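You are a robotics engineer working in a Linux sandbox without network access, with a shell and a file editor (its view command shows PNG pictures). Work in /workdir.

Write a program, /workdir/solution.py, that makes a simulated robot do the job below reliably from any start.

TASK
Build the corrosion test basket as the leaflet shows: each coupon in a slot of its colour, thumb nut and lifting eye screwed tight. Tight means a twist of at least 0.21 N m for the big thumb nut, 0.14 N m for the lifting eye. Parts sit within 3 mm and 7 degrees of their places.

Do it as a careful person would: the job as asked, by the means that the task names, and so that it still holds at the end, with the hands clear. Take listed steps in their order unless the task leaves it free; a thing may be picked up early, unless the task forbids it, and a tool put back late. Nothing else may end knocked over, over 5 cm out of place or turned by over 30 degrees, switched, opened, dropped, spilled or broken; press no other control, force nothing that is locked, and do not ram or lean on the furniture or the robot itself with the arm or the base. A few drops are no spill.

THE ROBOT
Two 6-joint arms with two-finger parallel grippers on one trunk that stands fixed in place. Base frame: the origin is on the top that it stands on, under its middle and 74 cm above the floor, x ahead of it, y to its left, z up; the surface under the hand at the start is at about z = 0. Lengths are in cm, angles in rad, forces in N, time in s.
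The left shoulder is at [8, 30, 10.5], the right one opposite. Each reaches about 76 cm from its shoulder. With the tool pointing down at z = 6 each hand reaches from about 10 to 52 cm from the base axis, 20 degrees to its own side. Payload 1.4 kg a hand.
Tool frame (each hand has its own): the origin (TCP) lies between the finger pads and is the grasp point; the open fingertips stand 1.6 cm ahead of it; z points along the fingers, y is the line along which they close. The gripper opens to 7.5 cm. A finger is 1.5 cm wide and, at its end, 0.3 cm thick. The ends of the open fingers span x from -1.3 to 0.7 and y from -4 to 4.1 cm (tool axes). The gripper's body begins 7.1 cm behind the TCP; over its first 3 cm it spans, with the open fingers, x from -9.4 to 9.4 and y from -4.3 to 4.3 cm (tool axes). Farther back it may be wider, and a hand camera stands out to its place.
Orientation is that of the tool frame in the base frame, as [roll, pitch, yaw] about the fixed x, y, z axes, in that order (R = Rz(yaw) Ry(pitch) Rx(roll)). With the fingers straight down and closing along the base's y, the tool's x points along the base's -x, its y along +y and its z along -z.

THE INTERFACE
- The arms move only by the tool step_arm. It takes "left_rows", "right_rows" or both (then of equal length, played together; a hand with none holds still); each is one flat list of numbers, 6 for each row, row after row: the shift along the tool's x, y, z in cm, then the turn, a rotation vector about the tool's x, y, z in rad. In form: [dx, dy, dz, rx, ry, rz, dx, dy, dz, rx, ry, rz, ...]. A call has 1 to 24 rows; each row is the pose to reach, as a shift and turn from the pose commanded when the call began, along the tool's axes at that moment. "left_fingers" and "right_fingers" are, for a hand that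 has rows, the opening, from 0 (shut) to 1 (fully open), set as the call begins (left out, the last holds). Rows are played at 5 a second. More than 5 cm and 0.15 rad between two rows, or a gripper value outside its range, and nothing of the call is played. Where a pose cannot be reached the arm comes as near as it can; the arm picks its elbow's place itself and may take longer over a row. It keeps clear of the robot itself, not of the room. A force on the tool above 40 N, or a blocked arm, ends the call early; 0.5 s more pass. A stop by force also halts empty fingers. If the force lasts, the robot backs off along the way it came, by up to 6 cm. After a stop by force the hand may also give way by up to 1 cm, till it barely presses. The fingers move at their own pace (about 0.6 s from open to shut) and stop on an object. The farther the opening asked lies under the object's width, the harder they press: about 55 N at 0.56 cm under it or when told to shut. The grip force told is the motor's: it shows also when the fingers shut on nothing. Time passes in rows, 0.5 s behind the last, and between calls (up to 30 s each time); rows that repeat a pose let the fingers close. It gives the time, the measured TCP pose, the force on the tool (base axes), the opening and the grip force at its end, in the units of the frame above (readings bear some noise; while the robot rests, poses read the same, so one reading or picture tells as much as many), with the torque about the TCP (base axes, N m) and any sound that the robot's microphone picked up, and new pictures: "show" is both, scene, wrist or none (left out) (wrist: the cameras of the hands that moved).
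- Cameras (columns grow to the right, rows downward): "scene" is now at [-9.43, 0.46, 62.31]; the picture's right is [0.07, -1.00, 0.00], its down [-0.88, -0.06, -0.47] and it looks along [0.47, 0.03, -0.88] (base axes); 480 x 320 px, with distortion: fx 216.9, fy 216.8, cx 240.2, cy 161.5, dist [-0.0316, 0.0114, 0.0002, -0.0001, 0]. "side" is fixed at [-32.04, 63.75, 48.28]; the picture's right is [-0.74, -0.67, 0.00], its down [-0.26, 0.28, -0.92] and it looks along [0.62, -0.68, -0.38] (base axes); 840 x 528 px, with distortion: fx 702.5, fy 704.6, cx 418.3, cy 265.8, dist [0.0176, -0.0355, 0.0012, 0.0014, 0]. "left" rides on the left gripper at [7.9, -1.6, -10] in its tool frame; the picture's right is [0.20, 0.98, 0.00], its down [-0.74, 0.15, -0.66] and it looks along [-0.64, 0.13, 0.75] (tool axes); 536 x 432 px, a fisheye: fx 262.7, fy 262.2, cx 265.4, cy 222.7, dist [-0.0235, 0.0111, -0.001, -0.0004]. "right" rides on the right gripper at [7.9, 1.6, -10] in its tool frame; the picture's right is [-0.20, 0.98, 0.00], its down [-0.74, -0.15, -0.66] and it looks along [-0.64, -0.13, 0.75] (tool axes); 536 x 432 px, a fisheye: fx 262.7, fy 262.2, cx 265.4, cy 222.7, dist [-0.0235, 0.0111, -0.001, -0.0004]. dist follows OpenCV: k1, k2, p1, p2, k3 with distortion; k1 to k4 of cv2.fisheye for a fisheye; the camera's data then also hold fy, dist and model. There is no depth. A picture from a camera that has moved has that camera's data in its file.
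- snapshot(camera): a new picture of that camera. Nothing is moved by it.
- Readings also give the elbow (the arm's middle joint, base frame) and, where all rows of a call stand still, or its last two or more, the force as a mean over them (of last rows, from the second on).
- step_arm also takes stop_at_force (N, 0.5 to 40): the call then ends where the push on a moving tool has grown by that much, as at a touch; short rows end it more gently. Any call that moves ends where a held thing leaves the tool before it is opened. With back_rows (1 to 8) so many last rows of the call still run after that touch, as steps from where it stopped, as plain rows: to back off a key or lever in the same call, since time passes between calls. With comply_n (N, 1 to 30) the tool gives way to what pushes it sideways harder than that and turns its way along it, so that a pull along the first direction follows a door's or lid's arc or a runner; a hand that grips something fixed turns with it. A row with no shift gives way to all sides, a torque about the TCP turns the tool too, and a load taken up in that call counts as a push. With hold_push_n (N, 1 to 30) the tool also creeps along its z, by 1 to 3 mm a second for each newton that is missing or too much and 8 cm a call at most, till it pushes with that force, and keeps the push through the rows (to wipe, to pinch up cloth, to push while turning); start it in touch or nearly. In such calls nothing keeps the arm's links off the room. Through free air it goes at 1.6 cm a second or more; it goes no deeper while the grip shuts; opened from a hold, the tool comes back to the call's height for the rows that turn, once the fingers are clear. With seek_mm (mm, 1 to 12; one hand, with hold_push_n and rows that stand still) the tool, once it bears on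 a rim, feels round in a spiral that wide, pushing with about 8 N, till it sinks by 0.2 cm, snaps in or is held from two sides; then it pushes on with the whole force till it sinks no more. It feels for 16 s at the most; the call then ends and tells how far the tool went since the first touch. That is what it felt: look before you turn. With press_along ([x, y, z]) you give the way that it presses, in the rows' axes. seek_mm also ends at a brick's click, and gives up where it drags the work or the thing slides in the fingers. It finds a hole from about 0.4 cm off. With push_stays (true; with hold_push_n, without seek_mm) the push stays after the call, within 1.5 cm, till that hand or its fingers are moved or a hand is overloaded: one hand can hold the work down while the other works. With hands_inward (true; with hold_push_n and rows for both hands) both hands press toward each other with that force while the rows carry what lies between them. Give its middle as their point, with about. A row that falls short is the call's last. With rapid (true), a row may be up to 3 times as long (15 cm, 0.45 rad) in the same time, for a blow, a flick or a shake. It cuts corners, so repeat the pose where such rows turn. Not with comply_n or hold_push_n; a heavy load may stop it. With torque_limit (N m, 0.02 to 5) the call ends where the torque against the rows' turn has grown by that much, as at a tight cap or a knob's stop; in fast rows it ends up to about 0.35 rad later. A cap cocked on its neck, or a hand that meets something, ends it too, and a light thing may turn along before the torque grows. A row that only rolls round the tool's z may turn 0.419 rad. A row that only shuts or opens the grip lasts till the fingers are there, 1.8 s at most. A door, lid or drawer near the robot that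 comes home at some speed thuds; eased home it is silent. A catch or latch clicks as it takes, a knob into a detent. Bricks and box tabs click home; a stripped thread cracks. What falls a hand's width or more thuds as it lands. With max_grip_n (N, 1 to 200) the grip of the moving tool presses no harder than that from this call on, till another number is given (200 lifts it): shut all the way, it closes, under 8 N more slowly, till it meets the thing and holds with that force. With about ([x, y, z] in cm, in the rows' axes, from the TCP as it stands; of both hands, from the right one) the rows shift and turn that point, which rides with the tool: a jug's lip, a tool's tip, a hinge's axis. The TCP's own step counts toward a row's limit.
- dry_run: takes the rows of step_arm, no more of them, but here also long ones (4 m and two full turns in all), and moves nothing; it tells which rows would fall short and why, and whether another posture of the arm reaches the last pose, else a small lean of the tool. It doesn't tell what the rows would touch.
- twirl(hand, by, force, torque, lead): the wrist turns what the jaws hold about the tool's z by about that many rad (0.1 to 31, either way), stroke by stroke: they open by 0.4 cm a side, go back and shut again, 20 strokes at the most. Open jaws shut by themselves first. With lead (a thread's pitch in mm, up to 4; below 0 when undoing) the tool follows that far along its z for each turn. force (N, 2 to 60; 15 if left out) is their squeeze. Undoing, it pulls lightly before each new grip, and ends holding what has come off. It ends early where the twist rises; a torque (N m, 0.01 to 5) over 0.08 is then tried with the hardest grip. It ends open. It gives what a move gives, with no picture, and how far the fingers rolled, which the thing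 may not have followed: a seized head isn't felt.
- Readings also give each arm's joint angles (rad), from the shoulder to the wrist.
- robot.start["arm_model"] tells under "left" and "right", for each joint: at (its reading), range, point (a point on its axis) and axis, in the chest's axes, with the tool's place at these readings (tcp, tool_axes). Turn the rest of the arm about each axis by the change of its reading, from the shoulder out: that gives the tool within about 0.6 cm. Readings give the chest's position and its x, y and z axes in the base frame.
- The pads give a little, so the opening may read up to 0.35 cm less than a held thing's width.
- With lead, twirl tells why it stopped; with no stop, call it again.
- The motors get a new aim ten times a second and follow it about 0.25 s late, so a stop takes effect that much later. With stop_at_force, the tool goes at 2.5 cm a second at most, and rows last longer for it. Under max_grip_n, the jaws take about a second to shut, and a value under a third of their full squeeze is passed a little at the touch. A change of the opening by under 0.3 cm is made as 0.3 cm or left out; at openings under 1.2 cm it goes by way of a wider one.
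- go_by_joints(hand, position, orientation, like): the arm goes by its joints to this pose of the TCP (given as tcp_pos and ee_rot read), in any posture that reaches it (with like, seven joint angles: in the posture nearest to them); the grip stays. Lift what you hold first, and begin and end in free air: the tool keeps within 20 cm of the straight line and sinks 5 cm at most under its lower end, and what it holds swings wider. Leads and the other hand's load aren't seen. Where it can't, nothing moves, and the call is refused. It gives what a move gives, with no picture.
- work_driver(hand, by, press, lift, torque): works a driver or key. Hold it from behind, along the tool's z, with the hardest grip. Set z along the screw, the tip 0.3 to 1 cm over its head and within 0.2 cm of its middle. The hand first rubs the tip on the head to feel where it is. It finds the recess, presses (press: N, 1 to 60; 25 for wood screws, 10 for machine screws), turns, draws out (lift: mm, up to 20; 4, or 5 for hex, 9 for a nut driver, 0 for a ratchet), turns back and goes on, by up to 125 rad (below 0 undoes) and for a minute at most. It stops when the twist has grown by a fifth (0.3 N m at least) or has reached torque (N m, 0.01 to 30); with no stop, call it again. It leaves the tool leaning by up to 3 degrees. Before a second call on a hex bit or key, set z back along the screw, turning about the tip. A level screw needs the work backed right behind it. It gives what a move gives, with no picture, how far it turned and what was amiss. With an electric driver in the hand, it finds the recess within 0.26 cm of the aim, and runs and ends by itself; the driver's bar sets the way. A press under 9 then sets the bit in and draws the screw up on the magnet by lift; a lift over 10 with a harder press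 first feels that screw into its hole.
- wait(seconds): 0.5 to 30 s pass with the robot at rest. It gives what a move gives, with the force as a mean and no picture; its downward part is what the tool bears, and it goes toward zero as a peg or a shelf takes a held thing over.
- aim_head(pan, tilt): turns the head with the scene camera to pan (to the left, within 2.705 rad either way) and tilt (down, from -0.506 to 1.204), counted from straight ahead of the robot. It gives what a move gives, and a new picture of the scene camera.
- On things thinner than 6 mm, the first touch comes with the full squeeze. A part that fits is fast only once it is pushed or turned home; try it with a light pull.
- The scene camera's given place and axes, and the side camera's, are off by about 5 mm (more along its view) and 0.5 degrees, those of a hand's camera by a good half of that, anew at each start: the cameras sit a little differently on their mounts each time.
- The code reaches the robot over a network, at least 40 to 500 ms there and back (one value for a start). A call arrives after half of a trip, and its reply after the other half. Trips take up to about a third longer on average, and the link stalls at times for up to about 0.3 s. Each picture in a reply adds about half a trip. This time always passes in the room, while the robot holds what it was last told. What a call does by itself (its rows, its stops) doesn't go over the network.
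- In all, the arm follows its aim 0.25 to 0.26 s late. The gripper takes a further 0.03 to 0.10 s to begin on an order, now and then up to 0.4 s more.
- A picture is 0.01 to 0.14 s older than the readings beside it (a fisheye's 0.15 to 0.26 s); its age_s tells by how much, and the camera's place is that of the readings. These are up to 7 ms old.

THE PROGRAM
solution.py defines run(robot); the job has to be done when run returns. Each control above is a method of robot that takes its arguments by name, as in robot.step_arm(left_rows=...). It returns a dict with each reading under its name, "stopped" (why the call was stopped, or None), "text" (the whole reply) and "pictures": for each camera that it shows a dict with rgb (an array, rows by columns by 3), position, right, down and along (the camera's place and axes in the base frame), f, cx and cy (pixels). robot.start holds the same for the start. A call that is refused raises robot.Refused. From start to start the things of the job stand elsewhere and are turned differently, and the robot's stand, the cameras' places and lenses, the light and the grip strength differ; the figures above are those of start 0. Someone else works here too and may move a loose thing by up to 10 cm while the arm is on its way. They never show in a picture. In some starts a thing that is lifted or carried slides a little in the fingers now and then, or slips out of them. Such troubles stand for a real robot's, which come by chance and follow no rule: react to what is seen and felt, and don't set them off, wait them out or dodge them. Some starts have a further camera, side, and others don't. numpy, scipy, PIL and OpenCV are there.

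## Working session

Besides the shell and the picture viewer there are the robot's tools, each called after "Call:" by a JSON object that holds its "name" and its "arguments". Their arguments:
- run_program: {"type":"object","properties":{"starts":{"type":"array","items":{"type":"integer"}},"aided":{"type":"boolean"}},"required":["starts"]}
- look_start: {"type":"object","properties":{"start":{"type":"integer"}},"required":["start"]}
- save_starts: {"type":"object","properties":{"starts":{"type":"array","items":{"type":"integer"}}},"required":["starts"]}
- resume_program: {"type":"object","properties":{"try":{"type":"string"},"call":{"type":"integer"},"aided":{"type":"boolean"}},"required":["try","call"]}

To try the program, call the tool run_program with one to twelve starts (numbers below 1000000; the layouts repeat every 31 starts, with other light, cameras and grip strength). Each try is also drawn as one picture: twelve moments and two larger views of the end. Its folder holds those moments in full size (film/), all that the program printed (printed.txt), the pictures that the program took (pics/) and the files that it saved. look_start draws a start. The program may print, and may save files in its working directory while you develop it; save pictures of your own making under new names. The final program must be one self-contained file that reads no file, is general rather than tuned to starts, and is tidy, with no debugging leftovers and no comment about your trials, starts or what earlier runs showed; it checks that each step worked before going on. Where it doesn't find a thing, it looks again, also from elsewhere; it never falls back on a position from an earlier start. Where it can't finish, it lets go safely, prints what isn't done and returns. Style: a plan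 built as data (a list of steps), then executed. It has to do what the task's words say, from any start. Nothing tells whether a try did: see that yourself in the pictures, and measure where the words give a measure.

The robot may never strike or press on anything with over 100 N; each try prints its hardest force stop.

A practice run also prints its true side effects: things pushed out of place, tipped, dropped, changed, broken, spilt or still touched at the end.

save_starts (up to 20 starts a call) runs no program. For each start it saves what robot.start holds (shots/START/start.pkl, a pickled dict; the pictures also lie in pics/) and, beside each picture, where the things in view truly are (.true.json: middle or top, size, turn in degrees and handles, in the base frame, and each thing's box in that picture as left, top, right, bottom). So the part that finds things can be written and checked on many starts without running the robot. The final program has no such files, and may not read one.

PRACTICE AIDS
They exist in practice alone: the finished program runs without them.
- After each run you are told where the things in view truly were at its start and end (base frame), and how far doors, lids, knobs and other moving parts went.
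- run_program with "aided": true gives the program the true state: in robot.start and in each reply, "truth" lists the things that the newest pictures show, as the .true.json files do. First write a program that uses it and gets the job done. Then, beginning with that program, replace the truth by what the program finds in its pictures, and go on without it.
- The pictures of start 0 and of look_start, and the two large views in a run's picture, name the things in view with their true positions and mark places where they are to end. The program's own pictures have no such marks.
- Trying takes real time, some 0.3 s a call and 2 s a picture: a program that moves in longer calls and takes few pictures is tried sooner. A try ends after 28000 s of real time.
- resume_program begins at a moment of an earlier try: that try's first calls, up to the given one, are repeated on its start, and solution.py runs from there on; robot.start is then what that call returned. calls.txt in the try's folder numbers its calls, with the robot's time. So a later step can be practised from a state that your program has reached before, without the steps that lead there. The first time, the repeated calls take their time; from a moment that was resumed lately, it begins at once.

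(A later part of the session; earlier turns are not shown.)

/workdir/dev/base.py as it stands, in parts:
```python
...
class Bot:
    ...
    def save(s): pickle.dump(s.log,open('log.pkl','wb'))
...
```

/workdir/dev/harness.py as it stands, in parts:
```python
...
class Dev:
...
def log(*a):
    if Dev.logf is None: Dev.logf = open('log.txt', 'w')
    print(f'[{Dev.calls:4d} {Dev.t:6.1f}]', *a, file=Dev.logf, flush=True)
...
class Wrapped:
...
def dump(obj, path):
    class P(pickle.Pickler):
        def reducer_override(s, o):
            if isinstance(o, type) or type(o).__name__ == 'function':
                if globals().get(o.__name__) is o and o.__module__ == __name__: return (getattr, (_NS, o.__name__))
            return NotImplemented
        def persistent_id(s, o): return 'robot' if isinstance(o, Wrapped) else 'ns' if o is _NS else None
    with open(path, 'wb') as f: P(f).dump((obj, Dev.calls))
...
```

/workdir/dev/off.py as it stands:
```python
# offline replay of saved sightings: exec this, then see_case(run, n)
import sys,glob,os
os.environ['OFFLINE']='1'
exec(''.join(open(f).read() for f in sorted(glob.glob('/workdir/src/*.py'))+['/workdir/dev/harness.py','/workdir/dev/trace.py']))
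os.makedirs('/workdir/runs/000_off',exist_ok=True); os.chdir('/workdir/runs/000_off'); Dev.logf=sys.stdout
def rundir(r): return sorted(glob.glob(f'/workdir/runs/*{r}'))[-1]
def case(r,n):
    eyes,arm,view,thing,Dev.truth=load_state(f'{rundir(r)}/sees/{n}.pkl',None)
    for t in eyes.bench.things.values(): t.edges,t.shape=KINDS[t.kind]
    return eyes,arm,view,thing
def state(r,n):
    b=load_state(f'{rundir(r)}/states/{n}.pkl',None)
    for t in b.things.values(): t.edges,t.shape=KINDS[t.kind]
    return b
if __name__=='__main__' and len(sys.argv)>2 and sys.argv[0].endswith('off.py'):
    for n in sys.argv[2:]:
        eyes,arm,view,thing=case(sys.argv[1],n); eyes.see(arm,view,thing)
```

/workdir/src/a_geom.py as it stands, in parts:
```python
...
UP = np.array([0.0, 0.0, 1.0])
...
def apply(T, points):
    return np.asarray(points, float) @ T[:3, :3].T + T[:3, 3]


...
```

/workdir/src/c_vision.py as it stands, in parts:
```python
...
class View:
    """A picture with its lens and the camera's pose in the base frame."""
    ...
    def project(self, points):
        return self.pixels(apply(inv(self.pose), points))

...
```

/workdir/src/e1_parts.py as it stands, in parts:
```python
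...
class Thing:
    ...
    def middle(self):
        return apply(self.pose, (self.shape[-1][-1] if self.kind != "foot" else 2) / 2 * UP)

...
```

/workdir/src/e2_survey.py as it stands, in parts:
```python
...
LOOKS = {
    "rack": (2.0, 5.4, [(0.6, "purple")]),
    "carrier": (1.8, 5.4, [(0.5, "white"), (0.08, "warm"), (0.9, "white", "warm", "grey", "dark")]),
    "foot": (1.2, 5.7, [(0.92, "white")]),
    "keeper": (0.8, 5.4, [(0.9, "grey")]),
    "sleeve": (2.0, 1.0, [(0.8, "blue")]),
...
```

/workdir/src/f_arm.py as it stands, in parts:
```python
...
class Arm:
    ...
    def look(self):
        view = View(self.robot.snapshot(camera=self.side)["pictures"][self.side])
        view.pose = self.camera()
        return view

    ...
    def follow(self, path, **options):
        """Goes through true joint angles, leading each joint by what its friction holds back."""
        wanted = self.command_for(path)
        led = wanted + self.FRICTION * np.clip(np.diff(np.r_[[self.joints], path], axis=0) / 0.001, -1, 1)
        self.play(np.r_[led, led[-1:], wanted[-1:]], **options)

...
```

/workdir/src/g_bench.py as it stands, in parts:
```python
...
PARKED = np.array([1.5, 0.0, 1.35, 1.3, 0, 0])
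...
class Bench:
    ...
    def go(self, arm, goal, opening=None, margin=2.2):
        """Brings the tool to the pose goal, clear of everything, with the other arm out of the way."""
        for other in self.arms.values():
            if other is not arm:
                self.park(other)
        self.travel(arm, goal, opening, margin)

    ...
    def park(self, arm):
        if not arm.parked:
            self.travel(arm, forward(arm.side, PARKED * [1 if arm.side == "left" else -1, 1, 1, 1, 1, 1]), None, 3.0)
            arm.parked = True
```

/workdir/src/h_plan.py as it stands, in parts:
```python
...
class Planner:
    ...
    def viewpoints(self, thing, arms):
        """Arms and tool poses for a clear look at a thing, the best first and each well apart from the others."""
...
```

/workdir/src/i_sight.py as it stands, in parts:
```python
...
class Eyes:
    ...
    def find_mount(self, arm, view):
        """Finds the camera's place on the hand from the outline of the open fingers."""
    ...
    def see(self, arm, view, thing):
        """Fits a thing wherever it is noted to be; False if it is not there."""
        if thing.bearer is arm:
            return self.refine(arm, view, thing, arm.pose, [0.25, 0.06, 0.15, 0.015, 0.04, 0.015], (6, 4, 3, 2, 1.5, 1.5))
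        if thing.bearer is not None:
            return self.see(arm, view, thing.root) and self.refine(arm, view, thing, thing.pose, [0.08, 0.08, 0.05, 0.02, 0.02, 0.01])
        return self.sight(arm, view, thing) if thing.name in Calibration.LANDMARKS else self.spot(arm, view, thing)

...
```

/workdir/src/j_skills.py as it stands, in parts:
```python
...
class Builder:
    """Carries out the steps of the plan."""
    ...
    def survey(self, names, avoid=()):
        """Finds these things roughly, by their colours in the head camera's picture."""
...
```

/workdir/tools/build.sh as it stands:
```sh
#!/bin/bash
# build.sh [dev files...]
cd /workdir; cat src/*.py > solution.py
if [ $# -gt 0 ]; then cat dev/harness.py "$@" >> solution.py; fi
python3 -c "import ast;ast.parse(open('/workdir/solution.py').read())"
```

View /workdir/scratch/b.png

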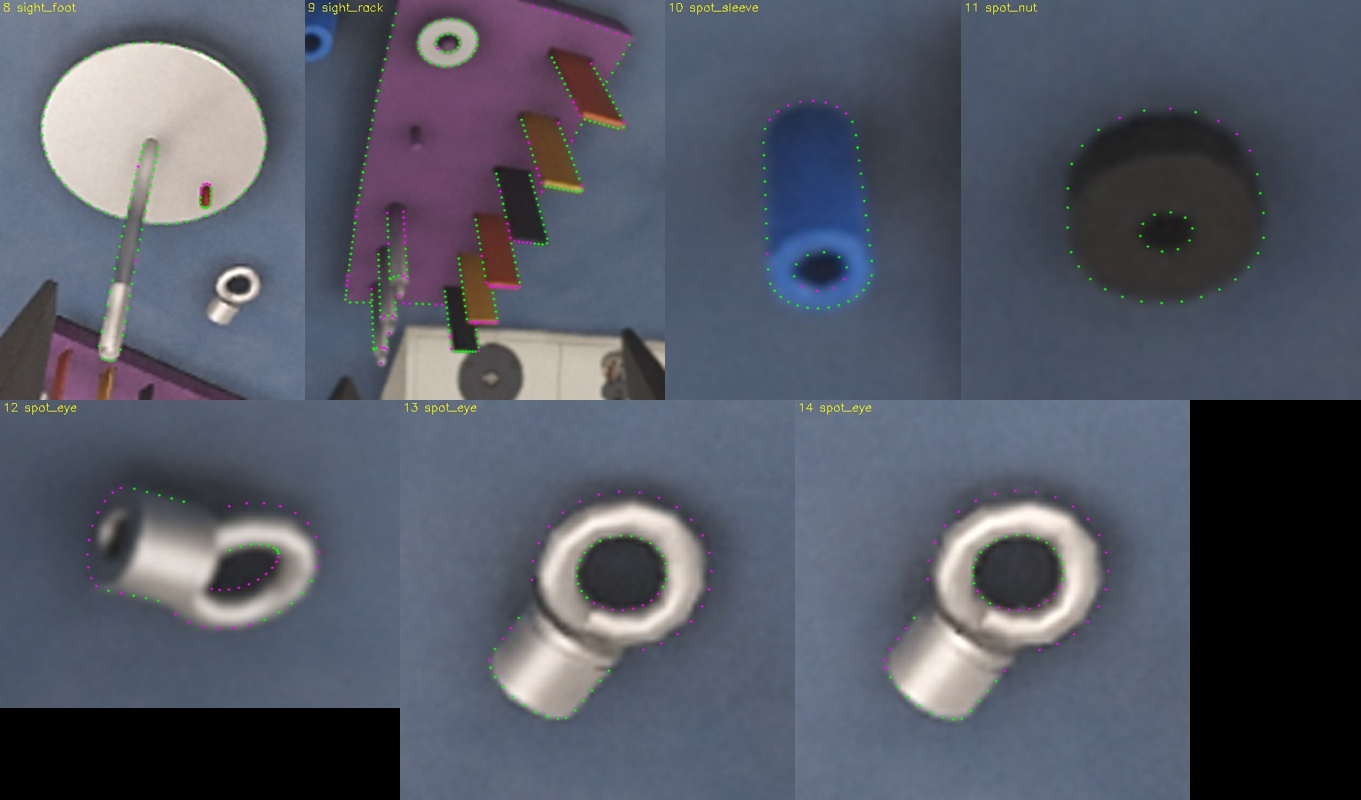

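View /workdir/scratch/a.png

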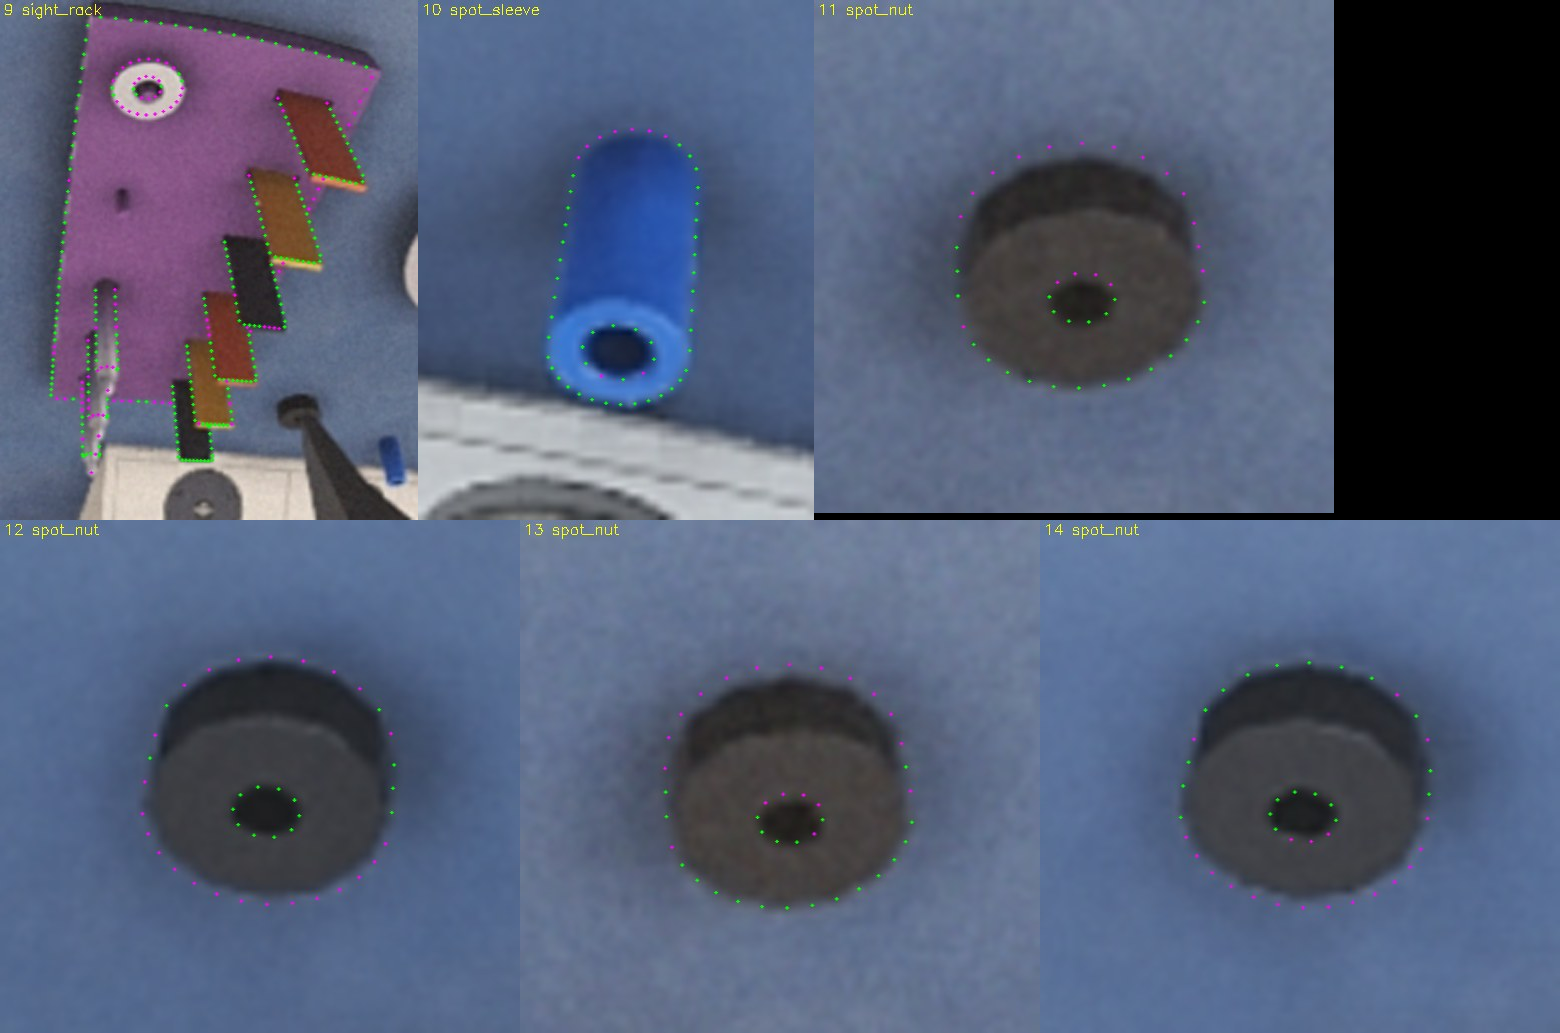

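```bash
cd /workdir && python3 - <<'EOF'
import json
for t in json.load(open('/workdir/shots/0/pics/000_scene.true.json'))['things']:
    if t['name'] in ('big thumb nut','lifting eye','thick washer','spacer sleeve','guard rod'): print(t)
EOF
cat > dev/r2.py <<'EOF'
def run(robot):
    robot = Wrapped(robot); b = Builder(robot); out = []
    for arm in b.arms:
        b.eyes.find_mount(arm, View(robot.start['pictures'][arm.side]))
        arm.follow(np.linspace(arm.joints, PARKED * [0, 1, 1, 1, 1, 1], 6)[1:]); b.bench.park(arm)
    b.survey(list(LOOKS))
    for arm, names in zip(b.arms, (('keeper', 'carrier', 'foot'), ('rack', 'foot'))):
        small = [n for n in ('sleeve', 'nut', 'eye') if (b.things[n].middle[1] > 2) == (arm.side == 'left')]
        for n in list(names) + small:
            t = b.things[n]
            if n in small: t.sighted = True
            for k, (_, T) in enumerate(b.planner.viewpoints(t, [arm])[:5 if n == 'eye' else 2 if n in ('keeper', 'carrier') else 3]):
                try:
                    b.bench.go(arm, T); v = arm.look()
                    if n not in small: b.eyes.see(arm, v, t)
                    out.append(dict(name=n, view=v.__getstate__(), tool=arm.pose, side=arm.side, truth=dict(Dev.truth), est={k: x.pose for k, x in b.things.items()}))
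                except Trouble as e: log(e)
    pickle.dump(out, open('views.pkl', 'wb'))
EOF
tools/build.sh dev/trace.py dev/r2.py
```

```text
{'name': 'guard rod', 'centre': [35.8, -19.2, 4.5], 'size': [1.0, 1.0, 8.1], 'yaw': -89.0, 'tilt': 0, 'foot_top_z': [0.4, 8.5], 'box': [303, 117, 311, 131]}
{'name': 'guard rod', 'centre': [40.0, -19.1, 4.5], 'size': [1.0, 1.0, 8.1], 'yaw': -89.0, 'tilt': 0, 'foot_top_z': [0.4, 8.5], 'box': [302, 106, 309, 121]}
{'name': 'guard rod', 'centre': [44.2, -19.0, 4.5], 'size': [1.0, 1.0, 8.1], 'yaw': -89.0, 'tilt': 0, 'foot_top_z': [0.4, 8.5], 'box': [301, 97, 308, 112]}
{'name': 'spacer sleeve', 'centre': [23.6, -25.2, 2.0], 'size': [1.8, 1.8, 4.0], 'yaw': 103.0, 'tilt': 0, 'foot_top_z': [0.0, 4.0], 'box': [322, 157, 332, 167]}
{'name': 'thick washer', 'centre': [23.2, -19.5, 3.1], 'size': [2.5, 2.5, 0.5], 'yaw': -89.0, 'tilt': 0, 'foot_top_z': [2.8, 3.3], 'box': [305, 157, 313, 165]}
{'name': 'big thumb nut', 'centre': [39.6, -28.3, 0.7], 'size': [3.2, 3.2, 1.3], 'yaw': 125.0, 'tilt': 0, 'foot_top_z': [0.0, 1.3], 'box': [324, 120, 334, 130]}
{'name': 'lifting eye', 'centre': [28.5, 1.8, 0.8], 'size': [3.5, 2.1, 4.8], 'yaw': -168.0, 'tilt': 104, 'foot_top_z': [-0.7, 2.4], 'box': [235, 141, 249, 151]}
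```

Call:
{"name": "run_program", "arguments": {"starts": [7,20,18,27], "aided": true}}

```text
start 7: the program ran to its end; ended at 125 s after 58 calls; force stops 0; side effects: none; picture: runs/017_start7/film.png
truly, at the start (base frame, cm): basket foot middle [25.0, 2.0, 7.4], turned 177.0 degrees; slotted carrier middle [18.4, 19.9, 1.8], turned 110.0 degrees; keeper disc middle [39.5, 11.8, 1.2], turned 5.0 degrees; copper coupon middle [24.5, -10.5, 3.9], turned -89.0 degrees; brass coupon middle [41.3, -10.2, 3.9], turned -89.0 degrees; steel coupon middle [32.9, -10.4, 3.9], turned -89.0 degrees; copper coupon middle [37.1, -10.3, 3.9], turned -89.0 degrees; brass coupon middle [28.7, -10.4, 3.9], turned -89.0 degrees; steel coupon middle [45.5, -10.2, 3.9], turned -89.0 degrees; guard rod middle [37.2, -16.5, 4.5], turned -89.0 degrees; guard rod middle [41.4, -16.4, 4.5], turned -89.0 degrees; guard rod middle [45.6, -16.4, 4.5], turned -89.0 degrees; spacer sleeve middle [18.9, -10.4, 2.0], turned 125.0 degrees; thick washer middle [24.6, -16.7, 3.1], turned -89.0 degrees; big thumb nut middle [36.6, 0.9, 0.7], turned 57.0 degrees; lifting eye middle [29.4, 13.2, 0.8], turned -167.0 degrees
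truly, at the end (base frame, cm): basket foot middle [25.0, 2.0, 7.4], turned 177.0 degrees; slotted carrier middle [18.4, 19.9, 1.8], turned 110.0 degrees; keeper disc middle [39.5, 11.8, 1.2], turned 5.0 degrees; copper coupon middle [24.5, -10.5, 3.9], turned -89.0 degrees; brass coupon middle [41.3, -10.2, 3.9], turned -89.0 degrees; steel coupon middle [32.9, -10.4, 3.9], turned -89.0 degrees; copper coupon middle [37.1, -10.3, 3.9], turned -89.0 degrees; brass coupon middle [28.7, -10.4, 3.9], turned -89.0 degrees; steel coupon middle [45.5, -10.2, 3.9], turned -89.0 degrees; guard rod middle [37.2, -16.5, 4.5], turned -89.0 degrees; guard rod middle [41.4, -16.4, 4.5], turned -89.0 degrees; guard rod middle [45.6, -16.4, 4.5], turned -89.0 degrees; spacer sleeve middle [18.9, -10.4, 2.0], turned 125.0 degrees; thick washer middle [24.6, -16.7, 3.1], turned -89.0 degrees; big thumb nut middle [36.6, 0.9, 0.7], turned 57.0 degrees; lifting eye middle [29.4, 13.2, 0.8], turned -167.0 degrees

start 20: the program ran to its end; ended at 117 s after 53 calls; force stops 0; side effects: none; picture: runs/017_start20/film.png
truly, at the start (base frame, cm): basket foot middle [36.7, 15.1, 7.4], turned 73.0 degrees; slotted carrier middle [18.2, 31.2, 1.8], turned 89.0 degrees; keeper disc middle [48.9, 33.5, 1.2], turned 131.0 degrees; copper coupon middle [16.6, -7.4, 3.9], turned -87.0 degrees; brass coupon middle [33.4, -6.5, 3.9], turned -87.0 degrees; steel coupon middle [25.0, -7.0, 3.9], turned -87.0 degrees; copper coupon middle [29.2, -6.7, 3.9], turned -87.0 degrees; brass coupon middle [20.8, -7.2, 3.9], turned -87.0 degrees; steel coupon middle [37.6, -6.3, 3.9], turned -87.0 degrees; guard rod middle [29.5, -12.9, 4.5], turned -87.0 degrees; guard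 rod middle [33.7, -12.7, 4.5], turned -87.0 degrees; guard rod middle [37.9, -12.5, 4.5], turned -87.0 degrees; spacer sleeve middle [28.1, -22.6, 2.0], turned -156.0 degrees; thick washer middle [16.9, -13.6, 3.1], turned -87.0 degrees; big thumb nut middle [31.5, 3.1, 0.7], turned 129.0 degrees; lifting eye middle [22.6, 1.7, 0.8], turned 57.0 degrees
truly, at the end (base frame, cm): basket foot middle [36.7, 15.1, 7.4], turned 73.0 degrees; slotted carrier middle [18.2, 31.2, 1.8], turned 89.0 degrees; keeper disc middle [48.9, 33.5, 1.2], turned 131.0 degrees; copper coupon middle [16.6, -7.4, 3.9], turned -87.0 degrees; brass coupon middle [33.4, -6.5, 3.9], turned -87.0 degrees; steel coupon middle [25.0, -7.0, 3.9], turned -87.0 degrees; copper coupon middle [29.2, -6.7, 3.9], turned -87.0 degrees; brass coupon middle [20.8, -7.2, 3.9], turned -87.0 degrees; steel coupon middle [37.6, -6.3, 3.9], turned -87.0 degrees; guard rod middle [29.5, -12.9, 4.5], turned -87.0 degrees; guard rod middle [33.7, -12.7, 4.5], turned -87.0 degrees; guard rod middle [37.9, -12.5, 4.5], turned -87.0 degrees; spacer sleeve middle [28.1, -22.6, 2.0], turned -156.0 degrees; thick washer middle [16.9, -13.6, 3.1], turned -87.0 degrees; big thumb nut middle [31.5, 3.1, 0.7], turned 129.0 degrees; lifting eye middle [22.6, 1.7, 0.8], turned 57.0 degrees

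start 18: the program ran to its end; ended at 123 s after 56 calls; force stops 0; side effects: none; picture: runs/017_start18/film.png
truly, at the start (base frame, cm): basket foot middle [14.4, 4.9, 7.4], turned -147.0 degrees; slotted carrier middle [22.4, 29.1, 1.8], turned 115.0 degrees; keeper disc middle [38.0, 28.8, 1.2], turned 168.0 degrees; copper coupon middle [20.5, -11.2, 3.9], turned -85.0 degrees; brass coupon middle [37.2, -9.8, 3.9], turned -85.0 degrees; steel coupon middle [28.9, -10.5, 3.9], turned -85.0 degrees; copper coupon middle [33.0, -10.2, 3.9], turned -85.0 degrees; brass coupon middle [24.7, -10.9, 3.9], turned -85.0 degrees; steel coupon middle [41.4, -9.5, 3.9], turned -85.0 degrees; guard rod middle [33.6, -16.3, 4.5], turned -85.0 degrees; guard rod middle [37.8, -16.0, 4.5], turned -85.0 degrees; guard rod middle [41.9, -15.6, 4.5], turned -85.0 degrees; spacer sleeve middle [14.1, -6.9, 2.0], turned -74.0 degrees; thick washer middle [21.0, -17.4, 3.1], turned -85.0 degrees; big thumb nut middle [27.0, 3.5, 0.7], turned 55.0 degrees; lifting eye middle [36.1, -1.4, 0.8], turned -128.0 degrees
truly, at the end (base frame, cm): basket foot middle [14.4, 4.9, 7.4], turned -147.0 degrees; slotted carrier middle [22.4, 29.1, 1.8], turned 115.0 degrees; keeper disc middle [38.0, 28.8, 1.2], turned 168.0 degrees; copper coupon middle [20.5, -11.2, 3.9], turned -85.0 degrees; brass coupon middle [37.2, -9.8, 3.9], turned -85.0 degrees; steel coupon middle [28.9, -10.5, 3.9], turned -85.0 degrees; copper coupon middle [33.0, -10.2, 3.9], turned -85.0 degrees; brass coupon middle [24.7, -10.9, 3.9], turned -85.0 degrees; steel coupon middle [41.4, -9.5, 3.9], turned -85.0 degrees; guard rod middle [33.6, -16.3, 4.5], turned -85.0 degrees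; guard rod middle [37.8, -16.0, 4.5], turned -85.0 degrees; guard rod middle [41.9, -15.6, 4.5], turned -85.0 degrees; spacer sleeve middle [14.1, -6.9, 2.0], turned -74.0 degrees; thick washer middle [21.0, -17.4, 3.1], turned -85.0 degrees; big thumb nut middle [27.0, 3.5, 0.7], turned 55.0 degrees; lifting eye middle [36.1, -1.4, 0.8], turned -128.0 degrees

start 27: the program ran to its end; ended at 122 s after 56 calls; force stops 0; side effects: none; picture: runs/017_start27/film.png
truly, at the start (base frame, cm): basket foot middle [23.0, 14.0, 7.4], turned 170.0 degrees; slotted carrier middle [22.0, 30.1, 1.8], turned -155.0 degrees; keeper disc middle [41.4, 31.0, 1.2], turned -35.0 degrees; copper coupon middle [14.1, -3.7, 3.9], turned -101.0 degrees; brass coupon middle [30.6, -6.9, 3.9], turned -101.0 degrees; steel coupon middle [22.3, -5.3, 3.9], turned -101.0 degrees; copper coupon middle [26.4, -6.1, 3.9], turned -101.0 degrees; brass coupon middle [18.2, -4.5, 3.9], turned -101.0 degrees; steel coupon middle [34.7, -7.7, 3.9], turned -101.0 degrees; guard rod middle [25.3, -12.2, 4.5], turned -101.0 degrees; guard rod middle [29.4, -13.0, 4.5], turned -101.0 degrees; guard rod middle [33.5, -13.8, 4.5], turned -101.0 degrees; spacer sleeve middle [38.7, 12.2, 2.0], turned 2.0 degrees; thick washer middle [12.9, -9.8, 3.1], turned -101.0 degrees; big thumb nut middle [39.8, 6.9, 0.7], turned 80.0 degrees; lifting eye middle [39.8, 18.2, 0.8], turned 38.0 degrees
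truly, at the end (base frame, cm): basket foot middle [23.0, 14.0, 7.4], turned 170.0 degrees; slotted carrier middle [22.0, 30.1, 1.8], turned -155.0 degrees; keeper disc middle [41.4, 31.0, 1.2], turned -35.0 degrees; copper coupon middle [14.1, -3.7, 3.9], turned -101.0 degrees; brass coupon middle [30.6, -6.9, 3.9], turned -101.0 degrees; steel coupon middle [22.3, -5.3, 3.9], turned -101.0 degrees; copper coupon middle [26.4, -6.1, 3.9], turned -101.0 degrees; brass coupon middle [18.2, -4.5, 3.9], turned -101.0 degrees; steel coupon middle [34.7, -7.7, 3.9], turned -101.0 degrees; guard rod middle [25.3, -12.2, 4.5], turned -101.0 degrees; guard rod middle [29.4, -13.0, 4.5], turned -101.0 degrees; guard rod middle [33.5, -13.8, 4.5], turned -101.0 degrees; spacer sleeve middle [38.7, 12.2, 2.0], turned 2.0 degrees; thick washer middle [12.9, -9.8, 3.1], turned -101.0 degrees; big thumb nut middle [39.8, 6.9, 0.7], turned 80.0 degrees; lifting eye middle [39.8, 18.2, 0.8], turned 38.0 degrees
```

```bash
cd /workdir && cat > dev/v1.py <<'EOF'
exec(open('/workdir/dev/off.py').read())
ims=[]
for r in ('017_start27','017_start18'):
    for d in pickle.load(open(rundir(r)+'/views.pkl','rb')):
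        if d['name']=='eye':
            v=View.__new__(View); v.__setstate__(d['view']); c=v.project(apply(d['est']['eye'],2.4*UP)).astype(int)
            ims.append(cv2.resize(v.rgb[c[1]-50:c[1]+50,c[0]-50:c[0]+50].astype(np.uint8),(300,300),interpolation=cv2.INTER_CUBIC))
while len(ims)%5: ims.append(ims[0]*0)
Image.fromarray(np.concatenate([np.concatenate(ims[i:i+5],1) for i in range(0,len(ims),5)])).save('/workdir/scratch/a.png')
EOF
python3 dev/v1.py
```

```text
(no output)
```

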